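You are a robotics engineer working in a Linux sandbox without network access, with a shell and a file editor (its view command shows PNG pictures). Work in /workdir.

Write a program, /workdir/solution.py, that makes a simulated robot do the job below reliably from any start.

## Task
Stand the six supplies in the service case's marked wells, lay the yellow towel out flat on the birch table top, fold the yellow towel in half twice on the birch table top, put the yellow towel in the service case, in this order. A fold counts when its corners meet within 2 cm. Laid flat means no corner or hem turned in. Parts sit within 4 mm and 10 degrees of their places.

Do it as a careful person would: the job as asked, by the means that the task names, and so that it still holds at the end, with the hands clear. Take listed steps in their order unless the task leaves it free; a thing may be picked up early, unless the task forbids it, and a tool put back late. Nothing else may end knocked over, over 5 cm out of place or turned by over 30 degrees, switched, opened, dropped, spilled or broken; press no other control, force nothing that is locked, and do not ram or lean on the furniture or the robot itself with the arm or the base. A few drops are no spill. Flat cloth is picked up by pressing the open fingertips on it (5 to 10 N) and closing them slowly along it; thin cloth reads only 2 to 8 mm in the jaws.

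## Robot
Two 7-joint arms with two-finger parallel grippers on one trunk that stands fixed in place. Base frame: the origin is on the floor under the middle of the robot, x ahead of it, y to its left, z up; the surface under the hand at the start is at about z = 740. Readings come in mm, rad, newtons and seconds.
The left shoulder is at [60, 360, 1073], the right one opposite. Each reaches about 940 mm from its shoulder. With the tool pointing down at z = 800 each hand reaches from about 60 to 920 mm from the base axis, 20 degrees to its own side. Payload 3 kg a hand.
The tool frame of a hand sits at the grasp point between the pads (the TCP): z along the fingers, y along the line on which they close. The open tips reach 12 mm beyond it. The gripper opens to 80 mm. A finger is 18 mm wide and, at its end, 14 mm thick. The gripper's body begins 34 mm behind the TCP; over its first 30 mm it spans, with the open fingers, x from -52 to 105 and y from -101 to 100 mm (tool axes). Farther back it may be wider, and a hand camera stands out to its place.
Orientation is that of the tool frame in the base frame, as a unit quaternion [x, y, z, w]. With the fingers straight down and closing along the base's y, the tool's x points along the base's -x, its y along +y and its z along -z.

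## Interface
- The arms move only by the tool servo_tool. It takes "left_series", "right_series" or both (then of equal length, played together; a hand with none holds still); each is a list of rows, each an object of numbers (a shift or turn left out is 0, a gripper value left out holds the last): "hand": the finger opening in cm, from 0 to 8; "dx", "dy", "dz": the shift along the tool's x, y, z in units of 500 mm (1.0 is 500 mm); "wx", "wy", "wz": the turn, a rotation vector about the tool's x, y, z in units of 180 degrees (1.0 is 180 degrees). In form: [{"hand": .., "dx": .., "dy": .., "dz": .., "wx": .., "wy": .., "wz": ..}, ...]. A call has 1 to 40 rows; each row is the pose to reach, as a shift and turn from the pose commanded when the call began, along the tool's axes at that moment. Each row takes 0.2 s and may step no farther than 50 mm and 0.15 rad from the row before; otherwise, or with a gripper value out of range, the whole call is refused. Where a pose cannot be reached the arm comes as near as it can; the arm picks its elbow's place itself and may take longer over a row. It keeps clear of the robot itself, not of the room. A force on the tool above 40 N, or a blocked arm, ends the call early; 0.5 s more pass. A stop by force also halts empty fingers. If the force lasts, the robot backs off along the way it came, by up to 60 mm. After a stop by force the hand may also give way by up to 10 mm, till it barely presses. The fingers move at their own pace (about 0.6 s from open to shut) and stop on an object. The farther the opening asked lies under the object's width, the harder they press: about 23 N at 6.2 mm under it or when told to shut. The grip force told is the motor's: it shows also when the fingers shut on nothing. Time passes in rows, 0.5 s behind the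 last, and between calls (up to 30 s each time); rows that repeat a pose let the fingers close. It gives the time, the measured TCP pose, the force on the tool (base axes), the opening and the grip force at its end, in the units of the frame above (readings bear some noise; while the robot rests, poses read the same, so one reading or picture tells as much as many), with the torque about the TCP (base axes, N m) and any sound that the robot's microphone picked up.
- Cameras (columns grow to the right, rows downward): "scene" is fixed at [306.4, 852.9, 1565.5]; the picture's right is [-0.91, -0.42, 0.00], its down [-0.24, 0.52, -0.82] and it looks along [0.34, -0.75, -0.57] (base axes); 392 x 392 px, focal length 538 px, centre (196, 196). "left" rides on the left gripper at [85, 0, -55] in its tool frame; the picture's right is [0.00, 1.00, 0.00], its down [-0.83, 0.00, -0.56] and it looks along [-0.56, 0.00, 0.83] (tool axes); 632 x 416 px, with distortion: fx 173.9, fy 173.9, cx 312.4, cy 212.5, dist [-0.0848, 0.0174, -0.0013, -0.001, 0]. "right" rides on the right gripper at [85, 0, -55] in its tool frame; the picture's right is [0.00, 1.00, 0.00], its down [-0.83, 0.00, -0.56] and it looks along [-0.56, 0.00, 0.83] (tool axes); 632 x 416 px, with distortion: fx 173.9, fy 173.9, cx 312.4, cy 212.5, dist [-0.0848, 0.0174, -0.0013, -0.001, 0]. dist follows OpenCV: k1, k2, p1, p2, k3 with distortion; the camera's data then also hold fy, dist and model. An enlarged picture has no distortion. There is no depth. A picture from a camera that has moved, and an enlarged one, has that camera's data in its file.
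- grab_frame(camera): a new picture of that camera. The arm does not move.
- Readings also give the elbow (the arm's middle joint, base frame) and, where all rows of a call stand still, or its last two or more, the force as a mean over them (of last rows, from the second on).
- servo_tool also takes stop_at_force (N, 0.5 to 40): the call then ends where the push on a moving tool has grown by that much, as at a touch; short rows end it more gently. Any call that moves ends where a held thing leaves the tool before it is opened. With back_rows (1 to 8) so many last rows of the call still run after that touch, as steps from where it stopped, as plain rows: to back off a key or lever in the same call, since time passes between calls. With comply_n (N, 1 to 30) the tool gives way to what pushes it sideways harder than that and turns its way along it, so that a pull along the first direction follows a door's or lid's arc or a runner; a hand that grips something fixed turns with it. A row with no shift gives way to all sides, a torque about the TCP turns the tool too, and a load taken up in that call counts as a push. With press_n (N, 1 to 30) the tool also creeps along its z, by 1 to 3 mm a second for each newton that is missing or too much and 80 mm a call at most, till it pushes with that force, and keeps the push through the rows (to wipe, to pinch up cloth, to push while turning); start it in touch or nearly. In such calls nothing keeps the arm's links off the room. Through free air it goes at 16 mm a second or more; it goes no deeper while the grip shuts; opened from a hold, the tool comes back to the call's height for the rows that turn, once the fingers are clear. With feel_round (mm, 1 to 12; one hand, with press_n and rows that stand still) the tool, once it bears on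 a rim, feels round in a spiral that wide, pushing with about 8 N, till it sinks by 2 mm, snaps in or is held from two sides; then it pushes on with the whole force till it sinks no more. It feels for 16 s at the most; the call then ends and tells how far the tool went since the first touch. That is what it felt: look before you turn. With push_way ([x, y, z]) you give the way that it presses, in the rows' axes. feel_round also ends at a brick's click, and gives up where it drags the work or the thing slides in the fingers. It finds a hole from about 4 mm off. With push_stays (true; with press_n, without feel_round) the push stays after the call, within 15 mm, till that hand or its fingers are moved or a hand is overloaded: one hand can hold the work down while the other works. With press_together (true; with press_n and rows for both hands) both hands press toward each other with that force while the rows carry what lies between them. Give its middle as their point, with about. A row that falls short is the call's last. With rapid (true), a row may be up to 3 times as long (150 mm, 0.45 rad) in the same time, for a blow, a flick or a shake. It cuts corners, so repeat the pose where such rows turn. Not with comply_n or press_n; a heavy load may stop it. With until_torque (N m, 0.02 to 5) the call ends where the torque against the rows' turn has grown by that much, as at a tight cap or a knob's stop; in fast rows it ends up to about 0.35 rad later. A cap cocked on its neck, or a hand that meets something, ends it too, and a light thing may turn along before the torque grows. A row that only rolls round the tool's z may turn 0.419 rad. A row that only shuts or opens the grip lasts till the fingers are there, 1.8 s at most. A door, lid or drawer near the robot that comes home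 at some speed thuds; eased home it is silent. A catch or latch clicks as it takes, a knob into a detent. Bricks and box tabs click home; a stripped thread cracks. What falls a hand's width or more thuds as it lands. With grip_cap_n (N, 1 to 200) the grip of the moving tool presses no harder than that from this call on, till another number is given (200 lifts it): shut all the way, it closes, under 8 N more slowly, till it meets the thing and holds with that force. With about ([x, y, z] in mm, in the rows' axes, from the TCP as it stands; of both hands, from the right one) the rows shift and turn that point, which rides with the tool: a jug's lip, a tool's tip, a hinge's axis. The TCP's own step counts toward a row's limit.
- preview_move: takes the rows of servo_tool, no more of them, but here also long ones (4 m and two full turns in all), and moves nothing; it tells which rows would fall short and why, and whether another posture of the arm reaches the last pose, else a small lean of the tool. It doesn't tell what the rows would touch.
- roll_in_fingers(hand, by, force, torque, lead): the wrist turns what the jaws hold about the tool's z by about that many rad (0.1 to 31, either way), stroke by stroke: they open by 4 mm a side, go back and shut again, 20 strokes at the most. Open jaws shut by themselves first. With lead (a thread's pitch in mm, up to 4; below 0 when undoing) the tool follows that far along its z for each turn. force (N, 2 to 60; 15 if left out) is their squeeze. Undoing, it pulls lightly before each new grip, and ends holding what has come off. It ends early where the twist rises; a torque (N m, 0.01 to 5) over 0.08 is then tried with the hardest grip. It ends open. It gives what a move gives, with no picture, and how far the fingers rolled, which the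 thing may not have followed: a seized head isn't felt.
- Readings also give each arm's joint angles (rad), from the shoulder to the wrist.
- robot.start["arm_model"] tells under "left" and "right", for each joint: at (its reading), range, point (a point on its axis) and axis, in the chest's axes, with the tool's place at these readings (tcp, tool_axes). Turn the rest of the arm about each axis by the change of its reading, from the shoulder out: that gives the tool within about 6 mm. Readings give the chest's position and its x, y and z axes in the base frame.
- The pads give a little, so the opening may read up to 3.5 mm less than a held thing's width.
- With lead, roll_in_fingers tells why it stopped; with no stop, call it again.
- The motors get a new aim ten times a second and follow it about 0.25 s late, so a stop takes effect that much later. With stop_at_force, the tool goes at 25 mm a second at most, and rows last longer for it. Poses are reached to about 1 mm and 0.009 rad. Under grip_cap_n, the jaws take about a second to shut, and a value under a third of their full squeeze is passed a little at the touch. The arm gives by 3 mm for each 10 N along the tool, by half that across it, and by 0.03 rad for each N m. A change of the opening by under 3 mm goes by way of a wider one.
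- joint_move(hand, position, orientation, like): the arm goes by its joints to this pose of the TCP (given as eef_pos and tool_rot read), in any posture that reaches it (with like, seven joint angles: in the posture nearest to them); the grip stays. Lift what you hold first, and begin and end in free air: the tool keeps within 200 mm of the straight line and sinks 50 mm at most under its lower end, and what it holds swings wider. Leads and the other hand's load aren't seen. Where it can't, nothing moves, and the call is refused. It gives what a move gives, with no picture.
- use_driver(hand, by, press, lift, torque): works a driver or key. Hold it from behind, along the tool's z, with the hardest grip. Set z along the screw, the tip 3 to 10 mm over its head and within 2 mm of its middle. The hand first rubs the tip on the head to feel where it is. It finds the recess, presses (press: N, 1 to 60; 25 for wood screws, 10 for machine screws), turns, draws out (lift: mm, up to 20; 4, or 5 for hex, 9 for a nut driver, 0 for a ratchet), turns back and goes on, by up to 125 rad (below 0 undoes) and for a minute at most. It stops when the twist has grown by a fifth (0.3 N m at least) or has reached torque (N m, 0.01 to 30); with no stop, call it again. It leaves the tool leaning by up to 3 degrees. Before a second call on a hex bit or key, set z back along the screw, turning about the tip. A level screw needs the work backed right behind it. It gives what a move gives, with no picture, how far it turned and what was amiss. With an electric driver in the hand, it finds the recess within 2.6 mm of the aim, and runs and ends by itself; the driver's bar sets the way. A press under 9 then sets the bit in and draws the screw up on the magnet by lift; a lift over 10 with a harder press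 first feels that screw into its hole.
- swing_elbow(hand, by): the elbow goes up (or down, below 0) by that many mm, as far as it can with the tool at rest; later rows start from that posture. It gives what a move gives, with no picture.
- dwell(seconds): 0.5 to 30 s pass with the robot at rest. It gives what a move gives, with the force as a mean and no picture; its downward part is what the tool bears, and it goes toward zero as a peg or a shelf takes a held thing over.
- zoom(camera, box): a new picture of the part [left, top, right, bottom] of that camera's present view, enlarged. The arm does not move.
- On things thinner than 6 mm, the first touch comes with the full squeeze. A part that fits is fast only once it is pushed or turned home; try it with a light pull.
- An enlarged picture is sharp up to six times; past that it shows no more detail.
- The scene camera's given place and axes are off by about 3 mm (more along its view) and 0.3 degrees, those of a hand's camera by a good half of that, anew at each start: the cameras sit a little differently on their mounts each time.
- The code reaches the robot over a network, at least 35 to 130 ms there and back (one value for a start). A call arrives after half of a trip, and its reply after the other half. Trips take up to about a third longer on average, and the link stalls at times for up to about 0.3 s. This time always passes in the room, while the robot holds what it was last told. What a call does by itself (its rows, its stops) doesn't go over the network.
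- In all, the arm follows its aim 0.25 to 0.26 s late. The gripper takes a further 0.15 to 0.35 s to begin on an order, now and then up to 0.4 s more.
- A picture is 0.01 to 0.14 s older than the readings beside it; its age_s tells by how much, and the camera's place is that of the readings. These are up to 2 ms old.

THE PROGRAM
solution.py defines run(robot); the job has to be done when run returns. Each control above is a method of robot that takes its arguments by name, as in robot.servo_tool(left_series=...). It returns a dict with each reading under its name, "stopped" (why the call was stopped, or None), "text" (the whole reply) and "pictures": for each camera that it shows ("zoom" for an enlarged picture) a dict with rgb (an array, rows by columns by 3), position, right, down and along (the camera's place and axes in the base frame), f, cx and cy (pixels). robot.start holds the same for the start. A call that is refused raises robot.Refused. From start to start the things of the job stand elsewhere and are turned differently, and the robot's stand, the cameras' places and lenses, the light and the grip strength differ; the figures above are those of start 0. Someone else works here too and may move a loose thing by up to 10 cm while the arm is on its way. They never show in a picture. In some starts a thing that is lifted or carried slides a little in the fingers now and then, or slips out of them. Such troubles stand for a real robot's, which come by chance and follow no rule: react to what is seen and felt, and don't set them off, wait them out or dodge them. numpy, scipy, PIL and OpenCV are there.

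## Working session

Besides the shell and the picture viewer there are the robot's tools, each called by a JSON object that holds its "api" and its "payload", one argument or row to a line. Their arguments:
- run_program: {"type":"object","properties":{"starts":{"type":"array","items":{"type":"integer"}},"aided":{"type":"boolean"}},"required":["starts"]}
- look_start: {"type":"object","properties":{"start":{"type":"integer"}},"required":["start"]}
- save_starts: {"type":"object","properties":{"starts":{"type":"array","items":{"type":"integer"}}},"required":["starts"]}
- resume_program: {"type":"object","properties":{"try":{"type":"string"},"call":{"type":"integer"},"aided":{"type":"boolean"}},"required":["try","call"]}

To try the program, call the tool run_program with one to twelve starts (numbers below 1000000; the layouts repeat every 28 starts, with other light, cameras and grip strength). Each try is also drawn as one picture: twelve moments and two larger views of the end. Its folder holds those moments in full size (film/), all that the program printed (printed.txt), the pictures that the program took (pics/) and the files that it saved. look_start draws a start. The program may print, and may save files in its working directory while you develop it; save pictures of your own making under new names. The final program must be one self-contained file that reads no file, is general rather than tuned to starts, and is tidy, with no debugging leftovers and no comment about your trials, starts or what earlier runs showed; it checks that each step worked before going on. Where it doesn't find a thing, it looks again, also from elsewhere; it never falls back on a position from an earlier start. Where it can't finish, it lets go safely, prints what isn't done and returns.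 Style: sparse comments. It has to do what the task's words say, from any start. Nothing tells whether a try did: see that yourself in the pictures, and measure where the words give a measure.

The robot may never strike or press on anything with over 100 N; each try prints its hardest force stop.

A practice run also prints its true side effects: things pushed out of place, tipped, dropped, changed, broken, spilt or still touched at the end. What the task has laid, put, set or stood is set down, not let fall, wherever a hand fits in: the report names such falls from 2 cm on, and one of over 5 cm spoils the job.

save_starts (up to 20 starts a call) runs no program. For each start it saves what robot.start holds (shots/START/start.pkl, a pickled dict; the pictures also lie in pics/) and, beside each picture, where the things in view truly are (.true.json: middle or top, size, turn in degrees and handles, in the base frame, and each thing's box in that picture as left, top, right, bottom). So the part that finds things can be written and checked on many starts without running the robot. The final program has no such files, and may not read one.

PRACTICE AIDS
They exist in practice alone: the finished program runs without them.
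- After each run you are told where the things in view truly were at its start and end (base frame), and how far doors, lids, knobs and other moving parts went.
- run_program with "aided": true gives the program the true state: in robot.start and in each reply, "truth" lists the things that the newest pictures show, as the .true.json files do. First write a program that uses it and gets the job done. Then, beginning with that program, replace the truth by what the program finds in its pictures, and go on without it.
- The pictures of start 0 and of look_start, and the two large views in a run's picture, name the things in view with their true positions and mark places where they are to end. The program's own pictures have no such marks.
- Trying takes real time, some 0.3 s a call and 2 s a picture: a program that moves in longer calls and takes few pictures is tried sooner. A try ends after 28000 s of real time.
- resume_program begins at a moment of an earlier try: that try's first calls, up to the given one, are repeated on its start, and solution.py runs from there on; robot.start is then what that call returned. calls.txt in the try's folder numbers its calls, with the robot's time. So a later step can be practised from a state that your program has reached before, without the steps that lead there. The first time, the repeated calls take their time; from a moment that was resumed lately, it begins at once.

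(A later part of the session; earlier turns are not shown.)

```bash
cd /workdir && cat src/a_motion.py
```

```text
"""Packs the service case: six supplies into their wells, then the towel, spread out and folded twice."""
import itertools
from collections import namedtuple

import cv2
import numpy as np
from scipy import ndimage, optimize
from scipy.spatial.transform import Rotation as Rot

HANDS = ("left", "right")
OTHER = {"left": "right", "right": "left"}
SIDE = {"left": 1.0, "right": -1.0}
SHOULDER = {h: np.array([60.0, 360.0 * SIDE[h], 1073.0]) for h in HANDS}
UP = np.array([0.0, 0.0, 1.0])
FLIP = np.diag([-1.0, 1.0, -1.0])
TABLE = 740.0
TIP = 12.3
CRUISE = TABLE + 215


class Failed(Exception):
    pass


def vec(*parts):
    return np.hstack(parts).astype(float)


def norm(v):
    return np.linalg.norm(v, axis=-1)


def unit(v):
    v = np.asarray(v, float)
    return v / np.maximum(norm(v), 1e-9)[..., None]


def heading(v):
    return float(np.degrees(np.arctan2(v[1], v[0])))


def toward(deg):
    return np.array([np.cos(np.radians(deg)), np.sin(np.radians(deg))])


def wrap(deg, period=360.0):
    return (deg + period / 2) % period - period / 2


def ori(yaw=0.0, pitch=0.0, roll=0.0):
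    """Tool axes: fingers down, leaning by pitch toward the heading yaw; the camera is behind them."""
    return Rot.from_euler("ZYX", [yaw, -pitch, roll], degrees=True).as_matrix() @ FLIP


def angles(r):
    return Rot.from_matrix(r @ FLIP).as_euler("ZYX", degrees=True) * [1, -1, 1]


def wrist_turn(hand, p, yaw):
    """The last joint's angle for a hand at p; it works from about -200 to 110 degrees."""
    return wrap(SIDE[hand] * (yaw - heading(p[:2] - SHOULDER[hand][:2])) + 45) - 45


def stretch(hand, p, r):
    """Distance from shoulder to wrist; the straight arm measures 719 mm."""
    flange = p - 207 * r[:, 2] - SHOULDER[hand]
    return norm(flange - 88 * unit(flange - (flange @ r[:, 2]) * r[:, 2]))


def in_reach(hand, p, r):
    near = norm(p[:2] - SHOULDER[hand][:2])
    return near > 310 and stretch(hand, p, r) < 707 and -198 < wrist_turn(hand, p, angles(r)[0]) < 108


def turn_between(a, b):
    return Rot.from_matrix(a.T @ b).as_rotvec()


def blend(a, b, t):
    return a[0] + t * (b[0] - a[0]), a[1] @ Rot.from_rotvec(t * turn_between(a[1], b[1])).as_matrix()


class Rig:
    """Moves to poses given in the base frame, on top of the robot's relative rows."""

    def __init__(self, robot):
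        self.robot = robot
        self.last = robot.start
        self.aim = {h: self.pose(h) for h in HANDS}

    def pose(self, hand):
        return vec(self.last[hand + "_eef_pos"]), Rot.from_quat(self.last[hand + "_tool_rot"]).as_matrix()

    def at(self, hand):
        return self.pose(hand)[0]

    def gap(self, hand):
        return self.last[hand + "_finger_gap"]

    def joints(self, hand):
        return vec(self.last[hand + "_joint angles"])

    def force(self, hand):
        return vec(self.last.get(hand + "_mean force") or self.last[hand + "_wrist_force"])

    def rows(self, hand, track):
        p0, r0 = self.aim[hand]
        rows = []
        for p, r, gap in track:
            step = vec(r0.T @ (p - p0) / 500, turn_between(r0, r) / np.pi)
            rows.append(dict(zip(("dx", "dy", "dz", "wx", "wy", "wz"), map(float, step))))
            if gap is not None:
                rows[-1]["hand"] = float(np.clip(gap / 10, 0, 8))
        return rows

    def play(self, tracks, **options):
        """Runs lists of (position, axes, opening); returns why they stopped early, or None."""
        count = max(len(t) for t in tracks.values())
        for first in range(0, count, 40):
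            part = {h: t[first:first + 40] for h, t in tracks.items()}
            self.last = self.robot.servo_tool(**{h + "_series": self.rows(h, t) for h, t in part.items()}, **options)
            stopped = self.last["stopped"]
            for hand, track in part.items():
                self.follow(hand, track[-1][:2], bool(stopped) or "press_n" in options or "comply_n" in options)
            if stopped:
                return stopped
        return None

    def follow(self, hand, aim, lost):
        p, r = self.pose(hand)
        p = p - 0.25 * UP * self.force(hand)[2] * (abs(self.force(hand)[2]) > 2.5)
        off, twist = norm(p - aim[0]), norm(turn_between(aim[1], r))
        shift = 1.0 if lost or off > 3 else 0.25
        self.aim[hand] = (aim[0] + shift * (p - aim[0]), blend(aim, (p, r), 1.0 if twist > 0.02 else 0.2)[1])

    def path(self, ways, step=40.0, turn=0.13, hold=0, **options):
        """Moves the hands together through their waypoints (position, axes, opening); None keeps a value."""
        now = {h: self.aim[h] for h in ways}
        tracks = {h: [] for h in ways}
        for k in range(max(len(w) for w in ways.values())):
            goals = {}
            for hand, way in ways.items():
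                p, r, gap = way[min(k, len(way) - 1)]
                goals[hand] = (now[hand][0] if p is None else vec(p), now[hand][1] if r is None else r, gap)
            count = int(np.ceil(max(max(norm(g[0] - now[h][0]) / step, norm(turn_between(now[h][1], g[1])) / turn, 1)
                                    for h, g in goals.items())))
            for hand, goal in goals.items():
                tracks[hand] += [(*blend(now[hand], goal, (i + 1) / count), goal[2]) for i in range(count)]
                now[hand] = goal[:2]
        return self.play({h: t + t[-1:] * hold for h, t in tracks.items()}, **options)

    def go(self, goals, **options):
        return self.path({h: [g] for h, g in goals.items()}, **options)

    def move(self, hand, p=None, r=None, gap=None, **options):
        return self.go({hand: (p, r, gap)}, **options)

    def shift(self, hand, by, **options):
        return self.move(hand, self.aim[hand][0] + by, **options)

    def settle(self, hand, p, r):
        """Takes out what is left of the pose error."""
        for _ in range(3):
            if norm(self.at(hand) - p) < 0.4 and norm(turn_between(self.pose(hand)[1], r)) < 0.006:
                break
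            self.aim[hand] = self.pose(hand)
            self.move(hand, p, r)

    def arc(self, hand, p, r, gap=None, height=CRUISE):
        """Waypoints that rise, swing about the shoulder with the wrist turning the way it can, and end above p."""
        def polar(q, axes):
            reach, (yaw, pitch, roll) = q[:2] - SHOULDER[hand][:2], angles(axes)
            return vec(norm(reach), heading(reach), max(q[2], height), wrist_turn(hand, q, yaw), pitch, roll)

        way = []
        for far, bearing, z, turn, pitch, roll in np.linspace(polar(*self.aim[hand]), polar(vec(p), r), 4):
            q = vec(SHOULDER[hand][:2] + far * toward(bearing), z)
            way.append((q, ori(bearing + SIDE[hand] * turn, pitch, roll), gap if way else None))
        return way

    def travel(self, hand, p, r, gap=None, height=CRUISE, **options):
        way = self.arc(hand, p, r, gap, height)
        stopped = self.path({hand: way}, **options)
        if not stopped and (norm(self.at(hand) - way[-1][0]) > 8 or abs(self.joints(hand)[[2, 4]]).max() > 1.6):
            self.untangle(hand, *way[-1][:2])
        if not stopped and norm(self.aim[hand][0] - p) > 2:
            stopped = self.move(hand, p, r, gap, **options)
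        return stopped

    def untangle(self, hand, p, r):
        """Goes to a pose by the joints, into the plain elbow-up posture."""
        like = [-SIDE[hand] * np.radians(heading(p - SHOULDER[hand])), 0.3, 0, 1.7, 0, 1.1,
                np.radians(wrist_turn(hand, p, angles(r)[0]))]
        try:
            self.last = self.robot.joint_move(hand=hand, position=p.tolist(), like=[float(a) for a in like],
                                              orientation=Rot.from_matrix(r).as_quat().tolist())
        except self.robot.Refused:
            return
        self.aim[hand] = self.pose(hand)

    def park(self, hand):
        p = vec(400, 560 * SIDE[hand], TABLE + 300)
        if norm(self.at(hand) - p) > 30:
            self.travel(hand, p, ori(), 80)

    def wait(self, seconds):
        self.last = self.robot.dwell(seconds=seconds)
```

```bash
cd /workdir && cat src/b_vision.py src/c_find.py
```

```text
LENS = np.array([85.0, 0.0, -55.0])
LENS_AXES = np.array([[0.0, 1.0, 0.0], [-0.826, 0.0, -0.563], [-0.563, 0.0, 0.826]])
WOOD_TINT = np.array([0.2, 0.34])
PADS_SEEN = np.array([0.4, 29.5, 105.65])


def ramp(value, low, high):
    return np.clip((value - low) / (high - low), 0, 1)


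def grid(centre, half, step):
    """Points of a square raster; the first index runs along x."""
    ticks = np.arange(-half, half + step / 2, step)
    return np.stack(np.meshgrid(ticks, ticks, indexing="ij"), -1) + centre[:2]


def lifted(xy, z):
    return np.concatenate([xy, np.full(np.shape(xy)[:-1] + (1,), float(z))], -1)


def tint_of(rgb):
    level = np.log(rgb.astype(np.float32) + 4)
    return level[..., :2] - level[..., 1:]


class View:
    """An undistorted picture with its camera."""

    def __init__(self, picture, offset, cast):
        self.rgb = np.asarray(picture["rgb"])
        self.axes = np.array([picture["right"], picture["down"], picture["along"]], float)
        self.origin = picture["position"] + offset @ self.axes
        self.f, self.middle = picture["f"], vec(picture["cx"], picture["cy"]) - 0.5
        self.tint = tint_of(cv2.GaussianBlur(self.rgb, (0, 0), 0.8)) - np.float32(cast)

    def project(self, points):
        q = (points - self.origin) @ self.axes.T
        return self.middle + self.f * q[..., :2] / np.maximum(q[..., 2:], 1)

    def on_plane(self, pixels, z):
        ray = lifted((np.asarray(pixels, float) - self.middle) / self.f, 1) @ self.axes
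        return self.origin + ray * (z - self.origin[2]) / ray[..., 2:]

    def read(self, image, points, outside=0.0):
        pixels = self.project(points)
        return ndimage.map_coordinates(image, [pixels[..., 1], pixels[..., 0]], order=1, cval=outside)

    def likeness(self, tint, least=0.55):
        """How far each pixel has this hue, with at least that share of its strength."""
        along, across = self.tint @ unit(tint), self.tint @ unit([-tint[1], tint[0]])
        stray = np.degrees(np.abs(np.arctan2(across, along)))
        width = 12 if min(tint) > 0.18 else 25
        return ramp(along / norm(tint), least - 0.15, least + 0.15) * ramp(stray, width + 4, width - 4)

    def bare(self):
        """Pixels that show the bare birch."""
        red = self.rgb[..., 0]
        wood = (norm(self.tint - WOOD_TINT) < 0.18) | ((red > 248) & (abs(self.tint[..., 1] - 0.3) < 0.18))
        return np.float32(wood & (red > 0.4 * np.percentile(red, 85)))


def blobs(mask, count, least=25):
    """The pixels (column, row) of the largest patches."""
    _, labels, stats, _ = cv2.connectedComponentsWithStats(np.uint8(mask))
    largest = 1 + np.argsort(-stats[1:, 4])[:count]
    return [np.argwhere(labels == k)[:, ::-1] for k in largest if stats[k, 4] >= least]


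class Eyes:
    def __init__(self, rig):
        self.rig = rig
        self.offset = {h: np.zeros(3) for h in HANDS}
        self.cast = {h: np.zeros(2) for h in HANDS}

    def snap(self, hand, low, high):
        """An enlarged picture between two corners, given as slopes from the optical axis."""
        lens = self.rig.robot.start["pictures"][hand]
        size = vec(np.shape(lens["rgb"])[1::-1])
        low, high = (vec(lens["cx"], lens["cy"]) + lens["f"] * vec(corner) for corner in (low, high))
        low = np.clip(low, 0, size - 40)
        box = vec(low, np.clip(high, low + 40, size))
        reply = self.rig.robot.zoom(camera=hand, box=[int(b) for b in box])
        return View(reply["pictures"]["zoom"], self.offset[hand], self.cast[hand])

    def look(self, hand, point, radius):
        p, r = self.rig.pose(hand)
        q = LENS_AXES @ (r.T @ (point - p) - LENS)
        slope, half = np.arctan2(q[:2], q[2]), np.arctan2(radius, np.hypot(q[:2], q[2]))
        return self.snap(hand, *np.tan(np.clip([slope - half, slope + half], -1.2, 1.2)))

    def look_from(self, hand, eye, yaw, point, radius):
        """Brings the camera to eye, or as near as it reaches, with the point in view above the fingers."""
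        for _ in range(30):
            to = point - eye
            r = ori(yaw, np.clip(np.degrees(np.arctan2(to[:2] @ toward(yaw), -to[2])) - 20, -35, 25))
            if stretch(hand, eye - r @ LENS, r) < 690:
                break
            eye = eye + vec(15 * unit(SHOULDER[hand][:2] - eye[:2]), 0)
        self.rig.park(OTHER[hand])
        self.rig.travel(hand, eye - r @ LENS, r, 80)
        return self.look(hand, point, radius)

    def calibrate(self, hand):
        """Over bare table: the colour cast from the wood, the camera's seat from the open fingertips."""
        view = self.snap(hand, (-0.55, -0.2), (0.55, 0.5))
        u, v = np.meshgrid(np.arange(0.28, 0.5, 0.0005), np.arange(0.18, 0.4, 0.0005))
        inner, top = [], []
        for side in (-1, 1):
            red = view.read(np.float32(view.rgb[..., 0]), view.origin + 100 * np.dstack([side * u, v, u * 0 + 1]) @ view.axes)
            dark, light = np.percentile(red, [5, 70])
            parts, _ = ndimage.label(red < (dark + light) / 2)
            pad = parts == np.bincount(parts[parts > 0], minlength=2).argmax()
            if light < 1.6 * dark or pad[0].any() or pad[:, 0].any():
                return False
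            inner.append(u[0, np.argmax(pad.sum(0) > 30)])
            top.append(v[np.argmax(pad.sum(1) > 50), 0])
        depth = self.rig.gap(hand) / sum(inner)
        offset = PADS_SEEN - depth * vec((inner[1] - inner[0]) / 2, np.mean(top), 1)
        cast = np.median(view.tint[:len(view.tint) // 2].reshape(-1, 2), 0) - WOOD_TINT
        log('calib', hand, offset.round(2), cast.round(2))
        if norm(offset) > 15 or norm(cast) > 0.25:
            return False
        self.offset[hand], self.cast[hand] = offset, self.cast[hand] + cast
        return True


Supply = namedtuple("Supply", "name tint radius label neck cap height well")
SUPPLIES = (
    Supply("air duster", (-0.45, -0.5), 17.5, 67, 75, 10, 98, (64, 118.4)),
    Supply("screen cleaner", (-0.62, 0.55), 15, 55, 63, 8.7, 82, (2, 120.5)),
    Supply("swab tube", (0.2, 1.35), 10.5, 66, 73, 9.5, 85, (64, 76.4)),
    Supply("thermal paste", (0.65, 1.0), 13.5, 27, 34, 12.5, 46, (-58, 78)),
    Supply("fan oil", (1.15, 0.15), 12, 39, 47, 7, 66, (-58, 120.5)),
    Supply("solder tube", (0.42, -0.63), 9, 53, 60, 8, 72, (2, 76.5)),
)
Sighting = namedtuple("Sighting", "score foot axis")
FLOOR, DECK, RIM = TABLE + 7, TABLE + 28.5, TABLE + 33


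class Frame:
    """A place and a heading on the table."""

    def __init__(self, origin, yaw):
        self.origin, self.yaw = vec(origin)[:2], yaw
        self.axes = np.array([toward(yaw), toward(yaw + 90)])

    def __call__(self, *local):
        return self.origin + np.asarray(local[0] if len(local) == 1 else local, float) @ self.axes

    def local(self, points):
        return (np.asarray(points)[..., :2] - self.origin) @ self.axes.T

    @classmethod
    def through(cls, local, world):
        a, b = (np.asarray(p, float) @ [1, 1j] for p in (local, world))
        yaw = np.degrees(np.angle(np.sum((b - b.mean()) * np.conj(a - a.mean()))))
        return cls(np.mean(world, 0) - cls((0, 0), yaw)(np.mean(local, 0)), yaw)


def ring_score(view, shade, supply, places):
    circle = toward(np.arange(0, 360, 10)).T
    total = 0
    for extra, weight in ((2.3, 1), (-1.2, -1), (5.8, -1)):
        total = total + weight * view.read(shade, lifted(places[..., None, :] + (supply.radius + extra) * circle, DECK))
    return np.clip(total, 0, 1).mean(-1)


def ring_shade(view, supply):
    light = view.rgb.max(-1).astype(np.float32)
    return view.likeness(supply.tint, 0.35) * light / np.maximum(ndimage.maximum_filter(light, 7), 1)


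def find_ring(view, supply, near, reach):
    shade = ring_shade(view, supply)
    for half, step in ((reach, 1.5), (1.6, 0.2)):
        places = grid(near, half, step).reshape(-1, 2)
        score = ring_score(view, shade, supply, places)
        near = places[score.argmax()]
    return near, score.max()


def colour_edges(view, supply, foot, axis):
    """Points on the outline of a supply's label and cap, with their outward directions."""
    sight = unit(foot + axis * supply.height / 2 - view.origin)
    side = unit(np.cross(axis, sight))
    front = np.cross(axis, side)
    turn = np.radians(np.linspace(-75, 75, 9))[:, None]
    spoke, tangent = np.cos(turn) * front + np.sin(turn) * side, np.cos(turn) * side - np.sin(turn) * front
    upward = unit(np.cross(tangent, sight))
    upward *= np.sign(upward @ axis)[:, None]
    points, normals = [], []
    for radius, low, high, near in ((supply.radius, 5, supply.label, 1),
                                    (supply.cap, supply.neck + 1, supply.height, np.sign(sight @ axis))):
        points += [radius * spoke + low * axis, near * radius * spoke + high * axis]
        normals += [-upward, upward]
        for way in (side, -side):
            points.append(radius * way + np.linspace(low + 2, high - 2, 9)[:, None] * axis)
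            normals.append(np.tile(way, (9, 1)))
    return np.vstack(points), np.vstack(normals)


def outline_score(sights, supply, foot, axis, margin, shifts=0):
    score = 0
    for view, shade in sights:
        points, normals = colour_edges(view, supply, foot, axis)
        inside, outside = (view.read(shade, foot + shifts + points + way * margin * normals) for way in (-1, 1))
        score = score + (inside * (1 - outside)).mean(-1) / len(sights)
    return score


def slide_supply(sights, supply, foot, axis, reach):
    """Slides the supply's outline sideways till it matches the pictures best."""
    for half, step, margin in ((reach, 3, 4), (4, 1, 1.8), (1.2, 0.2, 0.9)):
        shifts = lifted(grid(np.zeros(2), half, step).reshape(-1, 1, 2), 0)
        score = outline_score(sights, supply, foot, axis, margin, shifts)
        foot = foot + shifts[score > score.max() - 0.005, 0].mean(0)
    return Sighting(outline_score(sights, supply, foot, axis, 1.8), foot, axis)


def turn_supply(sights, supply, middle, yaw, rise):
    """Fits place and direction in space, which takes two views."""
    def pose(v):
        axis = vec(toward(v[3]) * np.cos(np.radians(v[4])), np.sin(np.radians(v[4])))
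        return v[:3] - axis * supply.height / 2, axis

    best = vec(middle, yaw, rise)
    for margin in (5, 3, 1.8):
        simplex = np.vstack([best, best + 1.6 * margin * np.eye(5)])
        best = optimize.minimize(lambda v: -outline_score(sights, supply, *pose(v), margin), best, method="Nelder-Mead",
                                 options={"initial_simplex": simplex, "maxfev": 110}).x
    return Sighting(outline_score(sights, supply, *pose(best), 1.8), *pose(best))


def best_of(sightings):
    return max(sightings, key=lambda s: s.score, default=Sighting(0.0, None, None))


def find_standing(views, supply, z=TABLE):
    sights = [(view, view.likeness(supply.tint)) for view in views]
    return best_of(slide_supply(sights, supply, vec(view.on_plane(pixels.mean(0), z + share * supply.height)[:2], z), UP, 24)
                   for view, shade in sights for pixels in blobs(shade > 0.5, 5) for share in (0.4, 0.9))


def find_fallen(views, supply):
    sights = [(view, view.likeness(supply.tint)) for view in views]
    guesses = []
    for view, shade in sights:
        for pixels in blobs(shade > 0.5, 5):
            for z, (yaw, rise), along in itertools.product(
                    TABLE + supply.radius + np.arange(0, 70, 12), [(y, 0) for y in range(0, 360, 20)] + [(0, 90)],
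                    (0.12, -0.38)):
                axis = UP if rise else vec(toward(yaw), 0)
                middle = view.on_plane(pixels.mean(0), z) + along * supply.height * axis
                score = outline_score(sights, supply, middle - axis * supply.height / 2, axis, 5)
                guesses.append((score, middle, yaw, rise))
    guesses.sort(key=lambda guess: -guess[0])
    fits = [turn_supply(sights, supply, *guess[1:]) for guess in guesses[:6]]
    return best_of(fit for fit in fits if TABLE - 6 < fit.foot[2] < TABLE + 90)


def find_case(view, housed):
    """The case's frame, from its empty wells' rings and the supplies in the others, and the wells that bear it out."""
    marks = []
    for supply in SUPPLIES:
        if supply in housed:
            seen = find_standing([view], supply, FLOOR)
            found = [(seen.foot[:2], seen.score)] if seen.score else []
        else:
            mask = ndimage.binary_closing(view.likeness(supply.tint, 0.35) > 0.5, iterations=2)
            found = [find_ring(view, supply, view.on_plane(pixels.mean(0), DECK), 15) for pixels in blobs(mask, 6)]
        log('   mark', supply.name, supply in housed, [round(float(f[1]), 2) for f in found if f[1] > .2])
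        marks += [(supply, place) for place, score in found if score > 0.3]
    best = {}
    for (a, p), (b, q) in itertools.combinations(marks, 2):
        if a != b:
            frame = Frame.through([a.well, b.well], [p, q])
            best = max(best, {s: place for s, place in marks if norm(frame(s.well) - place) < 5}, key=len)
    if len(best) < 4:
        return None, []
    return Frame.through([s.well for s in best], list(best.values())), list(best)
```

```bash
cd /workdir && cat src/d_supplies.py src/dbg.py src/e10.py
```

```text
Job = namedtuple("Job", "supply hand offset width pick put goal")


def hand_boxes(gap):
    """The hand as boxes in tool axes, for the half with y above zero."""
    g = gap / 2
    return np.array([[(-9.5, g, -6), (9.5, g + 14.5, TIP)], [(-10.5, g + 8, -15), (10.5, g + 21, -6)],
                     [(-11, g + 12, -34), (11, g + 26.5, -15)], [(-20, 0, -110), (20, 103, -34)],
                     [(-52, 0, -80), (-29, 17, -39)], [(66, 0, -80), (107, 16, -35)]])


def clearance(p, r, gap, points):
    local = (points[norm(points - p) < 170] - p) @ r
    local[:, 1] = abs(local[:, 1])
    boxes = hand_boxes(gap)[:, :, None]
    return norm(np.maximum(np.maximum(boxes[:, 0] - local, local - boxes[:, 1]), 0)).min(initial=50)


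def supply_points(supply, foot, axis):
    circle = toward(np.arange(0, 360, 30)).T @ np.linalg.svd(axis[None])[2][1:]
    levels = [(supply.radius, z) for z in np.arange(supply.label + 5, 0, -9)]
    levels += [(supply.cap, supply.height), (supply.cap, supply.height - 9), (supply.cap / 3, supply.height)]
    return foot + np.vstack([radius * circle + z * axis for radius, z in levels])


def bench_points(case):
    """Room to keep out of: the case, the parts beside its wells and the leaflet that leans behind the supplies."""
    x, y = grid(np.zeros(2), 400, 10).reshape(-1, 2).T
    z = np.select([x >= 245, (y >= 200) & (x > -70), (abs(x) <= 100) & (abs(y) <= 150)],
                  [TABLE + (x - 240) * 1.6, TABLE + np.where(x > 90, 64, 28), RIM])
    return np.c_[case(np.c_[x, y]), z][z > 0]


def first_choice(options):
    return max(options, key=lambda option: option[0], default=(None, None))


def merit(hand, p, r, gap, points):
    """Rates a pose by the room around the hand and the ease of the arm; None if it will not do."""
    if not (in_reach(hand, p, r) and in_reach(hand, vec(p[:2], CRUISE), r)):
        return None
    room = clearance(p, r, gap, points)
    strain = 0.1 * max(stretch(hand, p, r) - 685, 0) + 0.004 * abs(wrist_turn(hand, p, angles(r)[0]) + 30)
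    return 20 + min(room, 10) - strain - 0.035 * abs(angles(r)[1]) if room > 1.5 else None


class Supplies:
    def __init__(self, rig, eyes):
        self.rig, self.eyes = rig, eyes
        self.case = None
        self.housed = set()
        self.seen = {}

    def loose(self):
        return [s for s in SUPPLIES if s not in self.housed]

    def locate_case(self):
        """Finds the case; a supply that no view shows in its well counts as loose again."""
        spots = [(650, 190), (650, -50), (650, 420), (480, 190), (780, 190), (480, -100), (600, -350)]
        looks = [(vec(spot) - [40, 0], vec(spot), 185) for spot in spots]
        if self.case:
            looks = [(self.case(x, y), self.case(0, 100), 130) for x, y in ((-130, 100), (-60, -30), (-90, 200))] + looks
        sure, sightings = set(), 0
        for eye, spot, radius in looks:
            hand = "left" if spot[1] > -60 else "right"
            view = self.eyes.look_from(hand, vec(eye, TABLE + 175 + radius), 0, vec(spot, DECK), radius)
            case, agreed = find_case(view, self.housed)
            log('case', case and (case.origin.round(1), round(case.yaw, 2)), len(agreed))
            if case:
                self.case, sure, sightings = case, sure | set(agreed), sightings + 1
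                if self.housed <= sure or sightings == 3:
                    break
        if not sightings:
            raise Failed("the service case was not found")
        self.housed &= sure

    def survey(self, first=()):
        """Looks for the loose supplies, place by place, each place from two sides."""
        places = [self.case(p) for p in ((160, 40), (130, -210), (10, -20), (160, 190), (-20, -300), (-200, 100),
                                         (-200, -150), (0, 250), (-200, 350), (-200, -400), (160, -90))]
        best = {s: best_of([]) for s in self.loose()}
        for spot in list(first) + places:
            hand = "left" if spot[1] > -30 else "right"
            views = [self.eyes.look_from(hand, vec(spot + [-90, y], TABLE + 290), 0, vec(spot, TABLE + 30), 150)
                     for y in (70, -70)]
            for supply in best:
                for find, handicap in ((find_standing, 0), (find_fallen, 0.1)):
                    if best[supply].score < 0.55:
                        seen = find(views, supply)
                        log('  see', supply.name, find.__name__, round(seen.score, 2), seen.score > .3 and (self.rig.robot.err(supply, seen.foot + seen.axis * supply.height / 2), seen.foot[2].round(), seen.axis.round(2)))
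                        if seen.score > best[supply].score + handicap:
                            best[supply] = seen
            if all(seen.score >= 0.55 for seen in best.values()):
                break
        self.seen = {s: seen for s, seen in best.items() if seen.score > 0.38}

    def obstacles(self, but):
        return np.vstack([bench_points(self.case)]
                         + [supply_points(s, vec(self.case(s.well), FLOOR), UP) for s in self.housed]
                         + [supply_points(s, seen.foot, seen.axis) for s, seen in self.seen.items() if s != but])

    def free_spot(self):
        """A bare patch of table that both hands reach."""
        middle = vec(400, 0)
        view = self.eyes.look_from("left", vec(middle, TABLE + 330), 0, vec(middle, TABLE), 230)
        places = grid(middle, 240, 4)
        bare = ndimage.median_filter(view.read(view.bare(), lifted(places, TABLE)) > 0.5, 3)
        worth = np.minimum(4 * ndimage.distance_transform_edt(bare), 135) - 0.15 * norm(places - middle)
        return places.reshape(-1, 2)[worth.argmax()]

    def plan_upright(self, supply, goal):
        """The hand, lean and headings with the most room around the supply and around its goal."""
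        def best_axes(hand, p, lean, gap):
            rated = ((merit(hand, p, r, gap, points), r) for r in (ori(yaw, lean) for yaw in range(-180, 180, 10)))
            return first_choice(option for option in rated if option[0])

        points, options = self.obstacles(supply), []
        slim = supply.cap < supply.radius - 2
        width = supply.cap + (supply.cap if slim else supply.radius)
        depths = (supply.height - supply.neck - 15.5,) if slim else (12, 4)
        for hand, depth, lean in itertools.product(HANDS, depths, (0, 8, -8, 16, -16, 24, -24, -34)):
            offset = (supply.height - depth) * UP
            here, pick = best_axes(hand, self.seen[supply].foot + offset, lean, width + 14)
            there, put = best_axes(hand, goal + offset, lean, width + 8) if here else (None, None)
            if there:
                options.append((here + there + 0.25 * depth, Job(supply, hand, offset, width, pick, put, goal)))
        return first_choice(options)[1]

    def plan_raise(self, supply):
        """Takes a lying supply at a slant, so that a quarter turn of the hand stands it up on the spot."""
        (_, foot, axis), points, options = self.seen[supply], self.obstacles(supply), []
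        pick, put = ori(heading(axis), -48), ori(heading(axis), 42)
        along = max(0.55 * supply.height, 33)
        offset = along * axis + (max(supply.radius + 2, 17) + TABLE - foot[2] - along * axis[2]) * UP
        goal = vec((foot + offset)[:2], TABLE)
        for hand in HANDS:
            rates = [merit(hand, p, r, 2 * supply.radius + 14, points) for p, r in ((foot + offset, pick), (goal + along * UP, put))]
            sideways = abs(np.sin(np.radians(wrist_turn(hand, goal, heading(axis)))))
            if all(rates) and sideways > 0.8 and self.case.local(goal)[0] < -200:
                options.append((sideways, Job(supply, hand, offset, 2 * supply.radius, pick, put, goal)))
        return first_choice(options)[1]

    def plan_lay(self, supply, spot):
        """Takes a fallen supply from above and lays it where there is room to raise it."""
        (_, foot, axis), points, options = self.seen[supply], self.obstacles(supply), []
        holds = [(z, supply.radius) for z in np.linspace(9, supply.label, 4)] + [(supply.height - 7, supply.cap)]
        for hand, (along, radius), flip, lean, roll, way in itertools.product(
                HANDS, holds, (0, 180), (0, 15, -15, -30), (0, 20, -20), (90, -90)):
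            offset = along * axis + max(2, 16 - supply.radius + abs(roll) * 0.4) * UP
            pick = ori(heading(axis) + flip, lean, roll)
            bearing = heading(spot - SHOULDER[hand][:2]) + way
            put = ori(bearing + flip, lean)
            rate = merit(hand, foot + offset, pick, 2 * radius + 8, points)
            if rate and in_reach(hand, vec(spot, TABLE), put):
                goal = vec(spot - along * toward(bearing), TABLE + supply.radius)
                rate -= 0.05 * abs(along - 0.45 * supply.height) + 0.15 * abs(roll)
                options.append((rate, Job(supply, hand, offset, 2 * radius, pick, put, goal)))
        return first_choice(options)[1]

    def next_job(self):
        loose = [s for s in self.loose() if s in self.seen]
        for supply in sorted(loose, key=lambda s: self.seen[s].axis[2] > 0.9):
            if self.seen[supply].axis[2] > 0.9:
                job = self.plan_upright(supply, vec(self.case(supply.well), FLOOR))
                if not job and self.case.local(self.seen[supply].foot)[0] > -150:
                    job = self.plan_upright(supply, vec(self.free_spot(), TABLE))
            else:
                job = self.plan_raise(supply) or self.plan_lay(supply, self.free_spot())
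            if job:
                return job
        return None

    def pick(self, job):
        """Grips the supply; False if it or its neighbours are no longer where they were seen."""
        rig, supply, hand = self.rig, job.supply, job.hand
        _, foot, axis = self.seen[supply]
        middle, opening = foot + 0.6 * supply.height * axis, job.width + 14
        rig.park(OTHER[hand])
        rig.travel(hand, vec((foot + job.offset)[:2], CRUISE), job.pick, 80, grip_cap_n=200)
        view = self.eyes.look(hand, middle, 125)
        for other in self.seen:
            seen = find_standing([view], other)
            if other != supply and seen.score > 0.6 and self.seen[other].axis[2] > 0.9:
                self.seen[other] = seen
        room = [clearance(foot + job.offset, job.pick, gap, self.obstacles(supply)) for gap in (opening, opening - 6)]
        opening -= 6 * (room[0] < 1.5)
        if max(room) < 0.5 or slide_supply([(view, view.likeness(supply.tint))], supply, foot, axis, 6).score < 0.25:
            return False
        over = job.offset + (supply.height * axis[2] - job.offset[2] + 17 if axis[2] > 0.9 else 35) * UP
        rig.move(hand, foot + over + 18 * UP, job.pick, opening, step=25)
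        view = self.eyes.look(hand, middle, 60)
        score, foot, _ = slide_supply([(view, view.likeness(supply.tint))], supply, foot, axis, 9)
        log(' hover', round(score, 2), rig.robot.err(supply, foot + axis * supply.height / 2))
        if score < 0.3:
            return False
        rig.settle(hand, foot + over, job.pick)
        if rig.move(hand, foot + job.offset, job.pick, step=4, stop_at_force=5):
            if norm(rig.at(hand) - foot - job.offset) > 5:
                return False
        else:
            rig.settle(hand, foot + job.offset, job.pick)
        rig.move(hand, gap=0)
        log(' shut', brief(rig, hand), job.width); inhand(rig, hand, supply)
        if abs(rig.gap(hand) - job.width + 1) > 4:
            rig.move(hand, gap=opening)
            return False
        return True

    def holding(self, job):
        return self.rig.gap(job.hand) > 8

    def carry(self, job, grip):
        """Takes the supply over its goal, no higher than the things on the way require."""
        rig, hand, points = self.rig, job.hand, self.obstacles(job.supply)
        start = rig.at(hand)[2] + 25
        upright = self.seen[job.supply].axis[2] > 0.9
        for z in np.arange(max(start, DECK + 28 + grip[2]) if upright else CRUISE - 30, CRUISE + 20, 8):
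            way = rig.arc(hand, job.goal + grip, job.put, height=z)
            poses = [blend(a, b, t) for a, b in zip(way, way[1:]) for t in np.linspace(0, 1, 12)]
            tall = points[points[:, 2] > z - grip[2] - 18, :2]
            if all(clearance(p, r, job.width, points) > 14 and norm(tall - p[:2]).min(initial=99) > job.supply.radius + 18
                   for p, r in poses):
                break
        rig.move(hand, way[0][0], step=12)
        return self.holding(job) and not rig.path({hand: way}, step=30) and self.holding(job)

    def let_go(self, job):
        self.rig.move(job.hand, gap=job.width + 8)
        self.rig.shift(job.hand, 50 * UP, step=12)

    def set_down(self, job, grip):
        rig, hand, supply = self.rig, job.hand, job.supply
        axis = job.put @ job.pick.T @ self.seen[supply].axis
        rig.move(hand, job.goal + grip + (18 - supply.height * min(axis[2], 0)) * UP, job.put, step=20)
        rig.move(hand, job.goal + grip - 6 * UP, job.put, step=2, stop_at_force=3)
        held = self.holding(job)
        self.let_go(job)
        self.seen[supply] = Sighting(1.0, job.goal, UP if axis[2] > 0.9 else vec(unit(axis[:2]), 0))
        return held

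    def insert(self, job, grip):
        rig, hand, well = self.rig, job.hand, job.goal[:2]
        found, score = find_ring(self.eyes.look(hand, vec(well, DECK), 55), job.supply, well, 6)
        log(' ring', round(score, 2), (found - well).round(1), (found - job.supply.well - rig.robot.all['service case']['centre'][:2]).round(1))
        if score < 0.35:
            rig.travel(hand, vec(well + 20 * toward(angles(job.put)[0]), CRUISE), job.put)
            found, score = find_ring(self.eyes.look(hand, vec(well, DECK), 55), job.supply, well, 9)
            if score < 0.35:
                return False
        rig.path({hand: [(vec(found, rig.at(hand)[2]), job.put, None), (vec(found, DECK + 18) + grip, None, None)]}, step=20)
        rig.settle(hand, vec(found, DECK + 18) + grip, job.put); inhand(rig, hand, job.supply)
        seat, down = vec(found, FLOOR) + grip, (-UP @ job.put).tolist()
        for left, options in ((0, None), (2, {"press_n": 5}), (14, {"press_n": 7, "feel_round": 4})):
            if self.holding(job) and rig.at(hand)[2] - seat[2] > left:
                if options:
                    rig.move(hand, hold=4, push_way=down, **options)
                else:
                    rig.move(hand, seat - 2 * UP, job.put, step=2.5, stop_at_force=4)
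                log(' down', options, round(rig.at(hand)[2] - seat[2], 1), brief(rig, hand)[:90])
        if not self.holding(job) or rig.at(hand)[2] - seat[2] > 14:
            return False
        self.let_go(job)
        self.case = Frame(self.case.origin + found - well, self.case.yaw)
        self.housed.add(job.supply)
        del self.seen[job.supply]
        return True

    def do(self, job):
        grip = job.put @ job.pick.T @ job.offset
        if not self.pick(job):
            return False
        if self.carry(job, grip) and (self.insert if job.goal[2] == FLOOR else self.set_down)(job, grip):
            return True
        if self.holding(job) and self.rig.gap(job.hand) < job.width + 3:
            back = job._replace(put=job.pick, goal=self.seen[job.supply].foot)
            self.rig.travel(job.hand, vec((back.goal + job.offset)[:2], CRUISE), job.pick)
            self.set_down(back, job.offset)
        else:
            self.housed.add(job.supply)
            self.rig.wait(3)
        return False

    def stow(self):
        self.locate_case()
        self.survey()
        for _ in range(24):
            job = self.next_job()
            if job: log(job.supply.name, job.hand, job.offset.round(), angles(job.pick).round(), angles(job.put).round(), job.goal.round())
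            if job and self.do(job):
                continue
            here = [self.rig.at(job.hand)[:2]] if job else []
            waiting = self.loose()
            self.locate_case()
            if not self.loose() or not job and self.loose() == waiting:
                break
            self.survey(here)
        if self.loose():
            raise Failed("not in their wells: " + ", ".join(s.name for s in self.loose()))



import time, pickle
_log = open('log.txt', 'w')
def log(*a): print(*a, file=_log, flush=True)
def thing(rep, name):
    for t in rep.get('truth', []):
        if t['name'] == name: return t
def brief(g, h):
    r = g.last
    return f"t={r['time_s']} p={r[h+'_eef_pos']} F={g.force(h)} gap={r[h+'_finger_gap']} gf={r[h+'_grasp_force']} {(r['stopped'] or '')[:90]}"
def tws(g):
    t = thing(g.last, 'yellow towel')
    return t and f"own={[[int(a) for a in k] for k in t['own_corners']]} open={t['lies_open']} top={t['top_z']} " + str({k: v for k, v in t.items() if k not in ('name', 'centre', 'corners', 'own_corners', 'lies_open', 'top_z')} or '')
def own(g): return np.array(thing(g.last, 'yellow towel')['own_corners'])
class Spy:
    def __init__(s, robot):
        s._r = robot; s.start = robot.start; s.Refused = robot.Refused; s.n = 0; s.all = {}; s.truth = robot.start.get('truth')
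    def true(s, sup):
        return s.all.get({'air duster': 'air duster can', 'screen cleaner': 'screen cleaner bottle', 'swab tube': 'foam swab tube', 'thermal paste': 'thermal paste jar', 'fan oil': 'fan oil bottle', 'solder tube': 'solder coil tube'}[sup.name])
    def err(s, sup, p):
        t = s.true(sup)
        return None if t is None or p is None else (p[:2] - t['centre'][:2]).round(1).tolist()
    def __getattr__(s, name):
        f = getattr(s._r, name)
        def call(**kw):
            try: rep = f(**kw)
            except s._r.Refused as e:
                log('   REFUSED', name, e); raise
            s.n += 1
            s.truth = rep.get('truth') or s.truth
            for t in rep.get('truth') or []:
                if 'centre' in t: s.all[t['name']] = t
            if name not in ('zoom', 'grab_frame', 'preview_move'):
                extra = [l for l in rep['text'].split('\n') if l and not l.startswith(('left_', 'right_', 'chest', 'time_s', 'left joints', 'right joints', 'stops so far'))]
                if extra: log(f'   [{s.n}]', ' | '.join(extra)[:330])
            return rep
        return call
def proj(c, P):
    Q = (np.atleast_2d(P) - c['position']) @ np.array([c['right'], c['down'], c['along']]).T
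    x, y = Q[:, 0] / Q[:, 2], Q[:, 1] / Q[:, 2]
    return np.c_[x * c['f'] + c['cx'], y * c['f'] + c['cy']]
def peek(g, h, P, yaw=0, pitch=0, dist=170, half=45):
    R = ori(yaw, pitch)
    p = vec(P) - dist * R @ [-0.563, 0, 0.826] - R @ [85, 0, -55]
    g.move(h, p, R, 80)
    g.robot.zoom(camera=h, box=[int(312 - 1.5 * half), 212 - half, int(312 + 1.5 * half), 212 + half])
def inhand(g, h, s):
    t = g.robot.true(s); p, r = g.pose(h); d = vec(t['centre']) - p; y = angles(r)[0]
    log('    inhand', round(d[:2] @ toward(y), 1), round(d[:2] @ toward(y + 90), 1), round(d[2], 1), 'tilt', t['tilt'], 'gap', g.gap(h))
def run(robot):
    robot = Spy(robot)
    g = Rig(robot); e = Eyes(g)
    g.path({h: g.arc(h, vec(350, 200 * SIDE[h], 850), ori(0, -10), 80) + [(vec(350, 200 * SIDE[h], 850), None, None)] for h in HANDS})
    for h in HANDS: e.calibrate(h)
    Supplies(g, e).stow()
```

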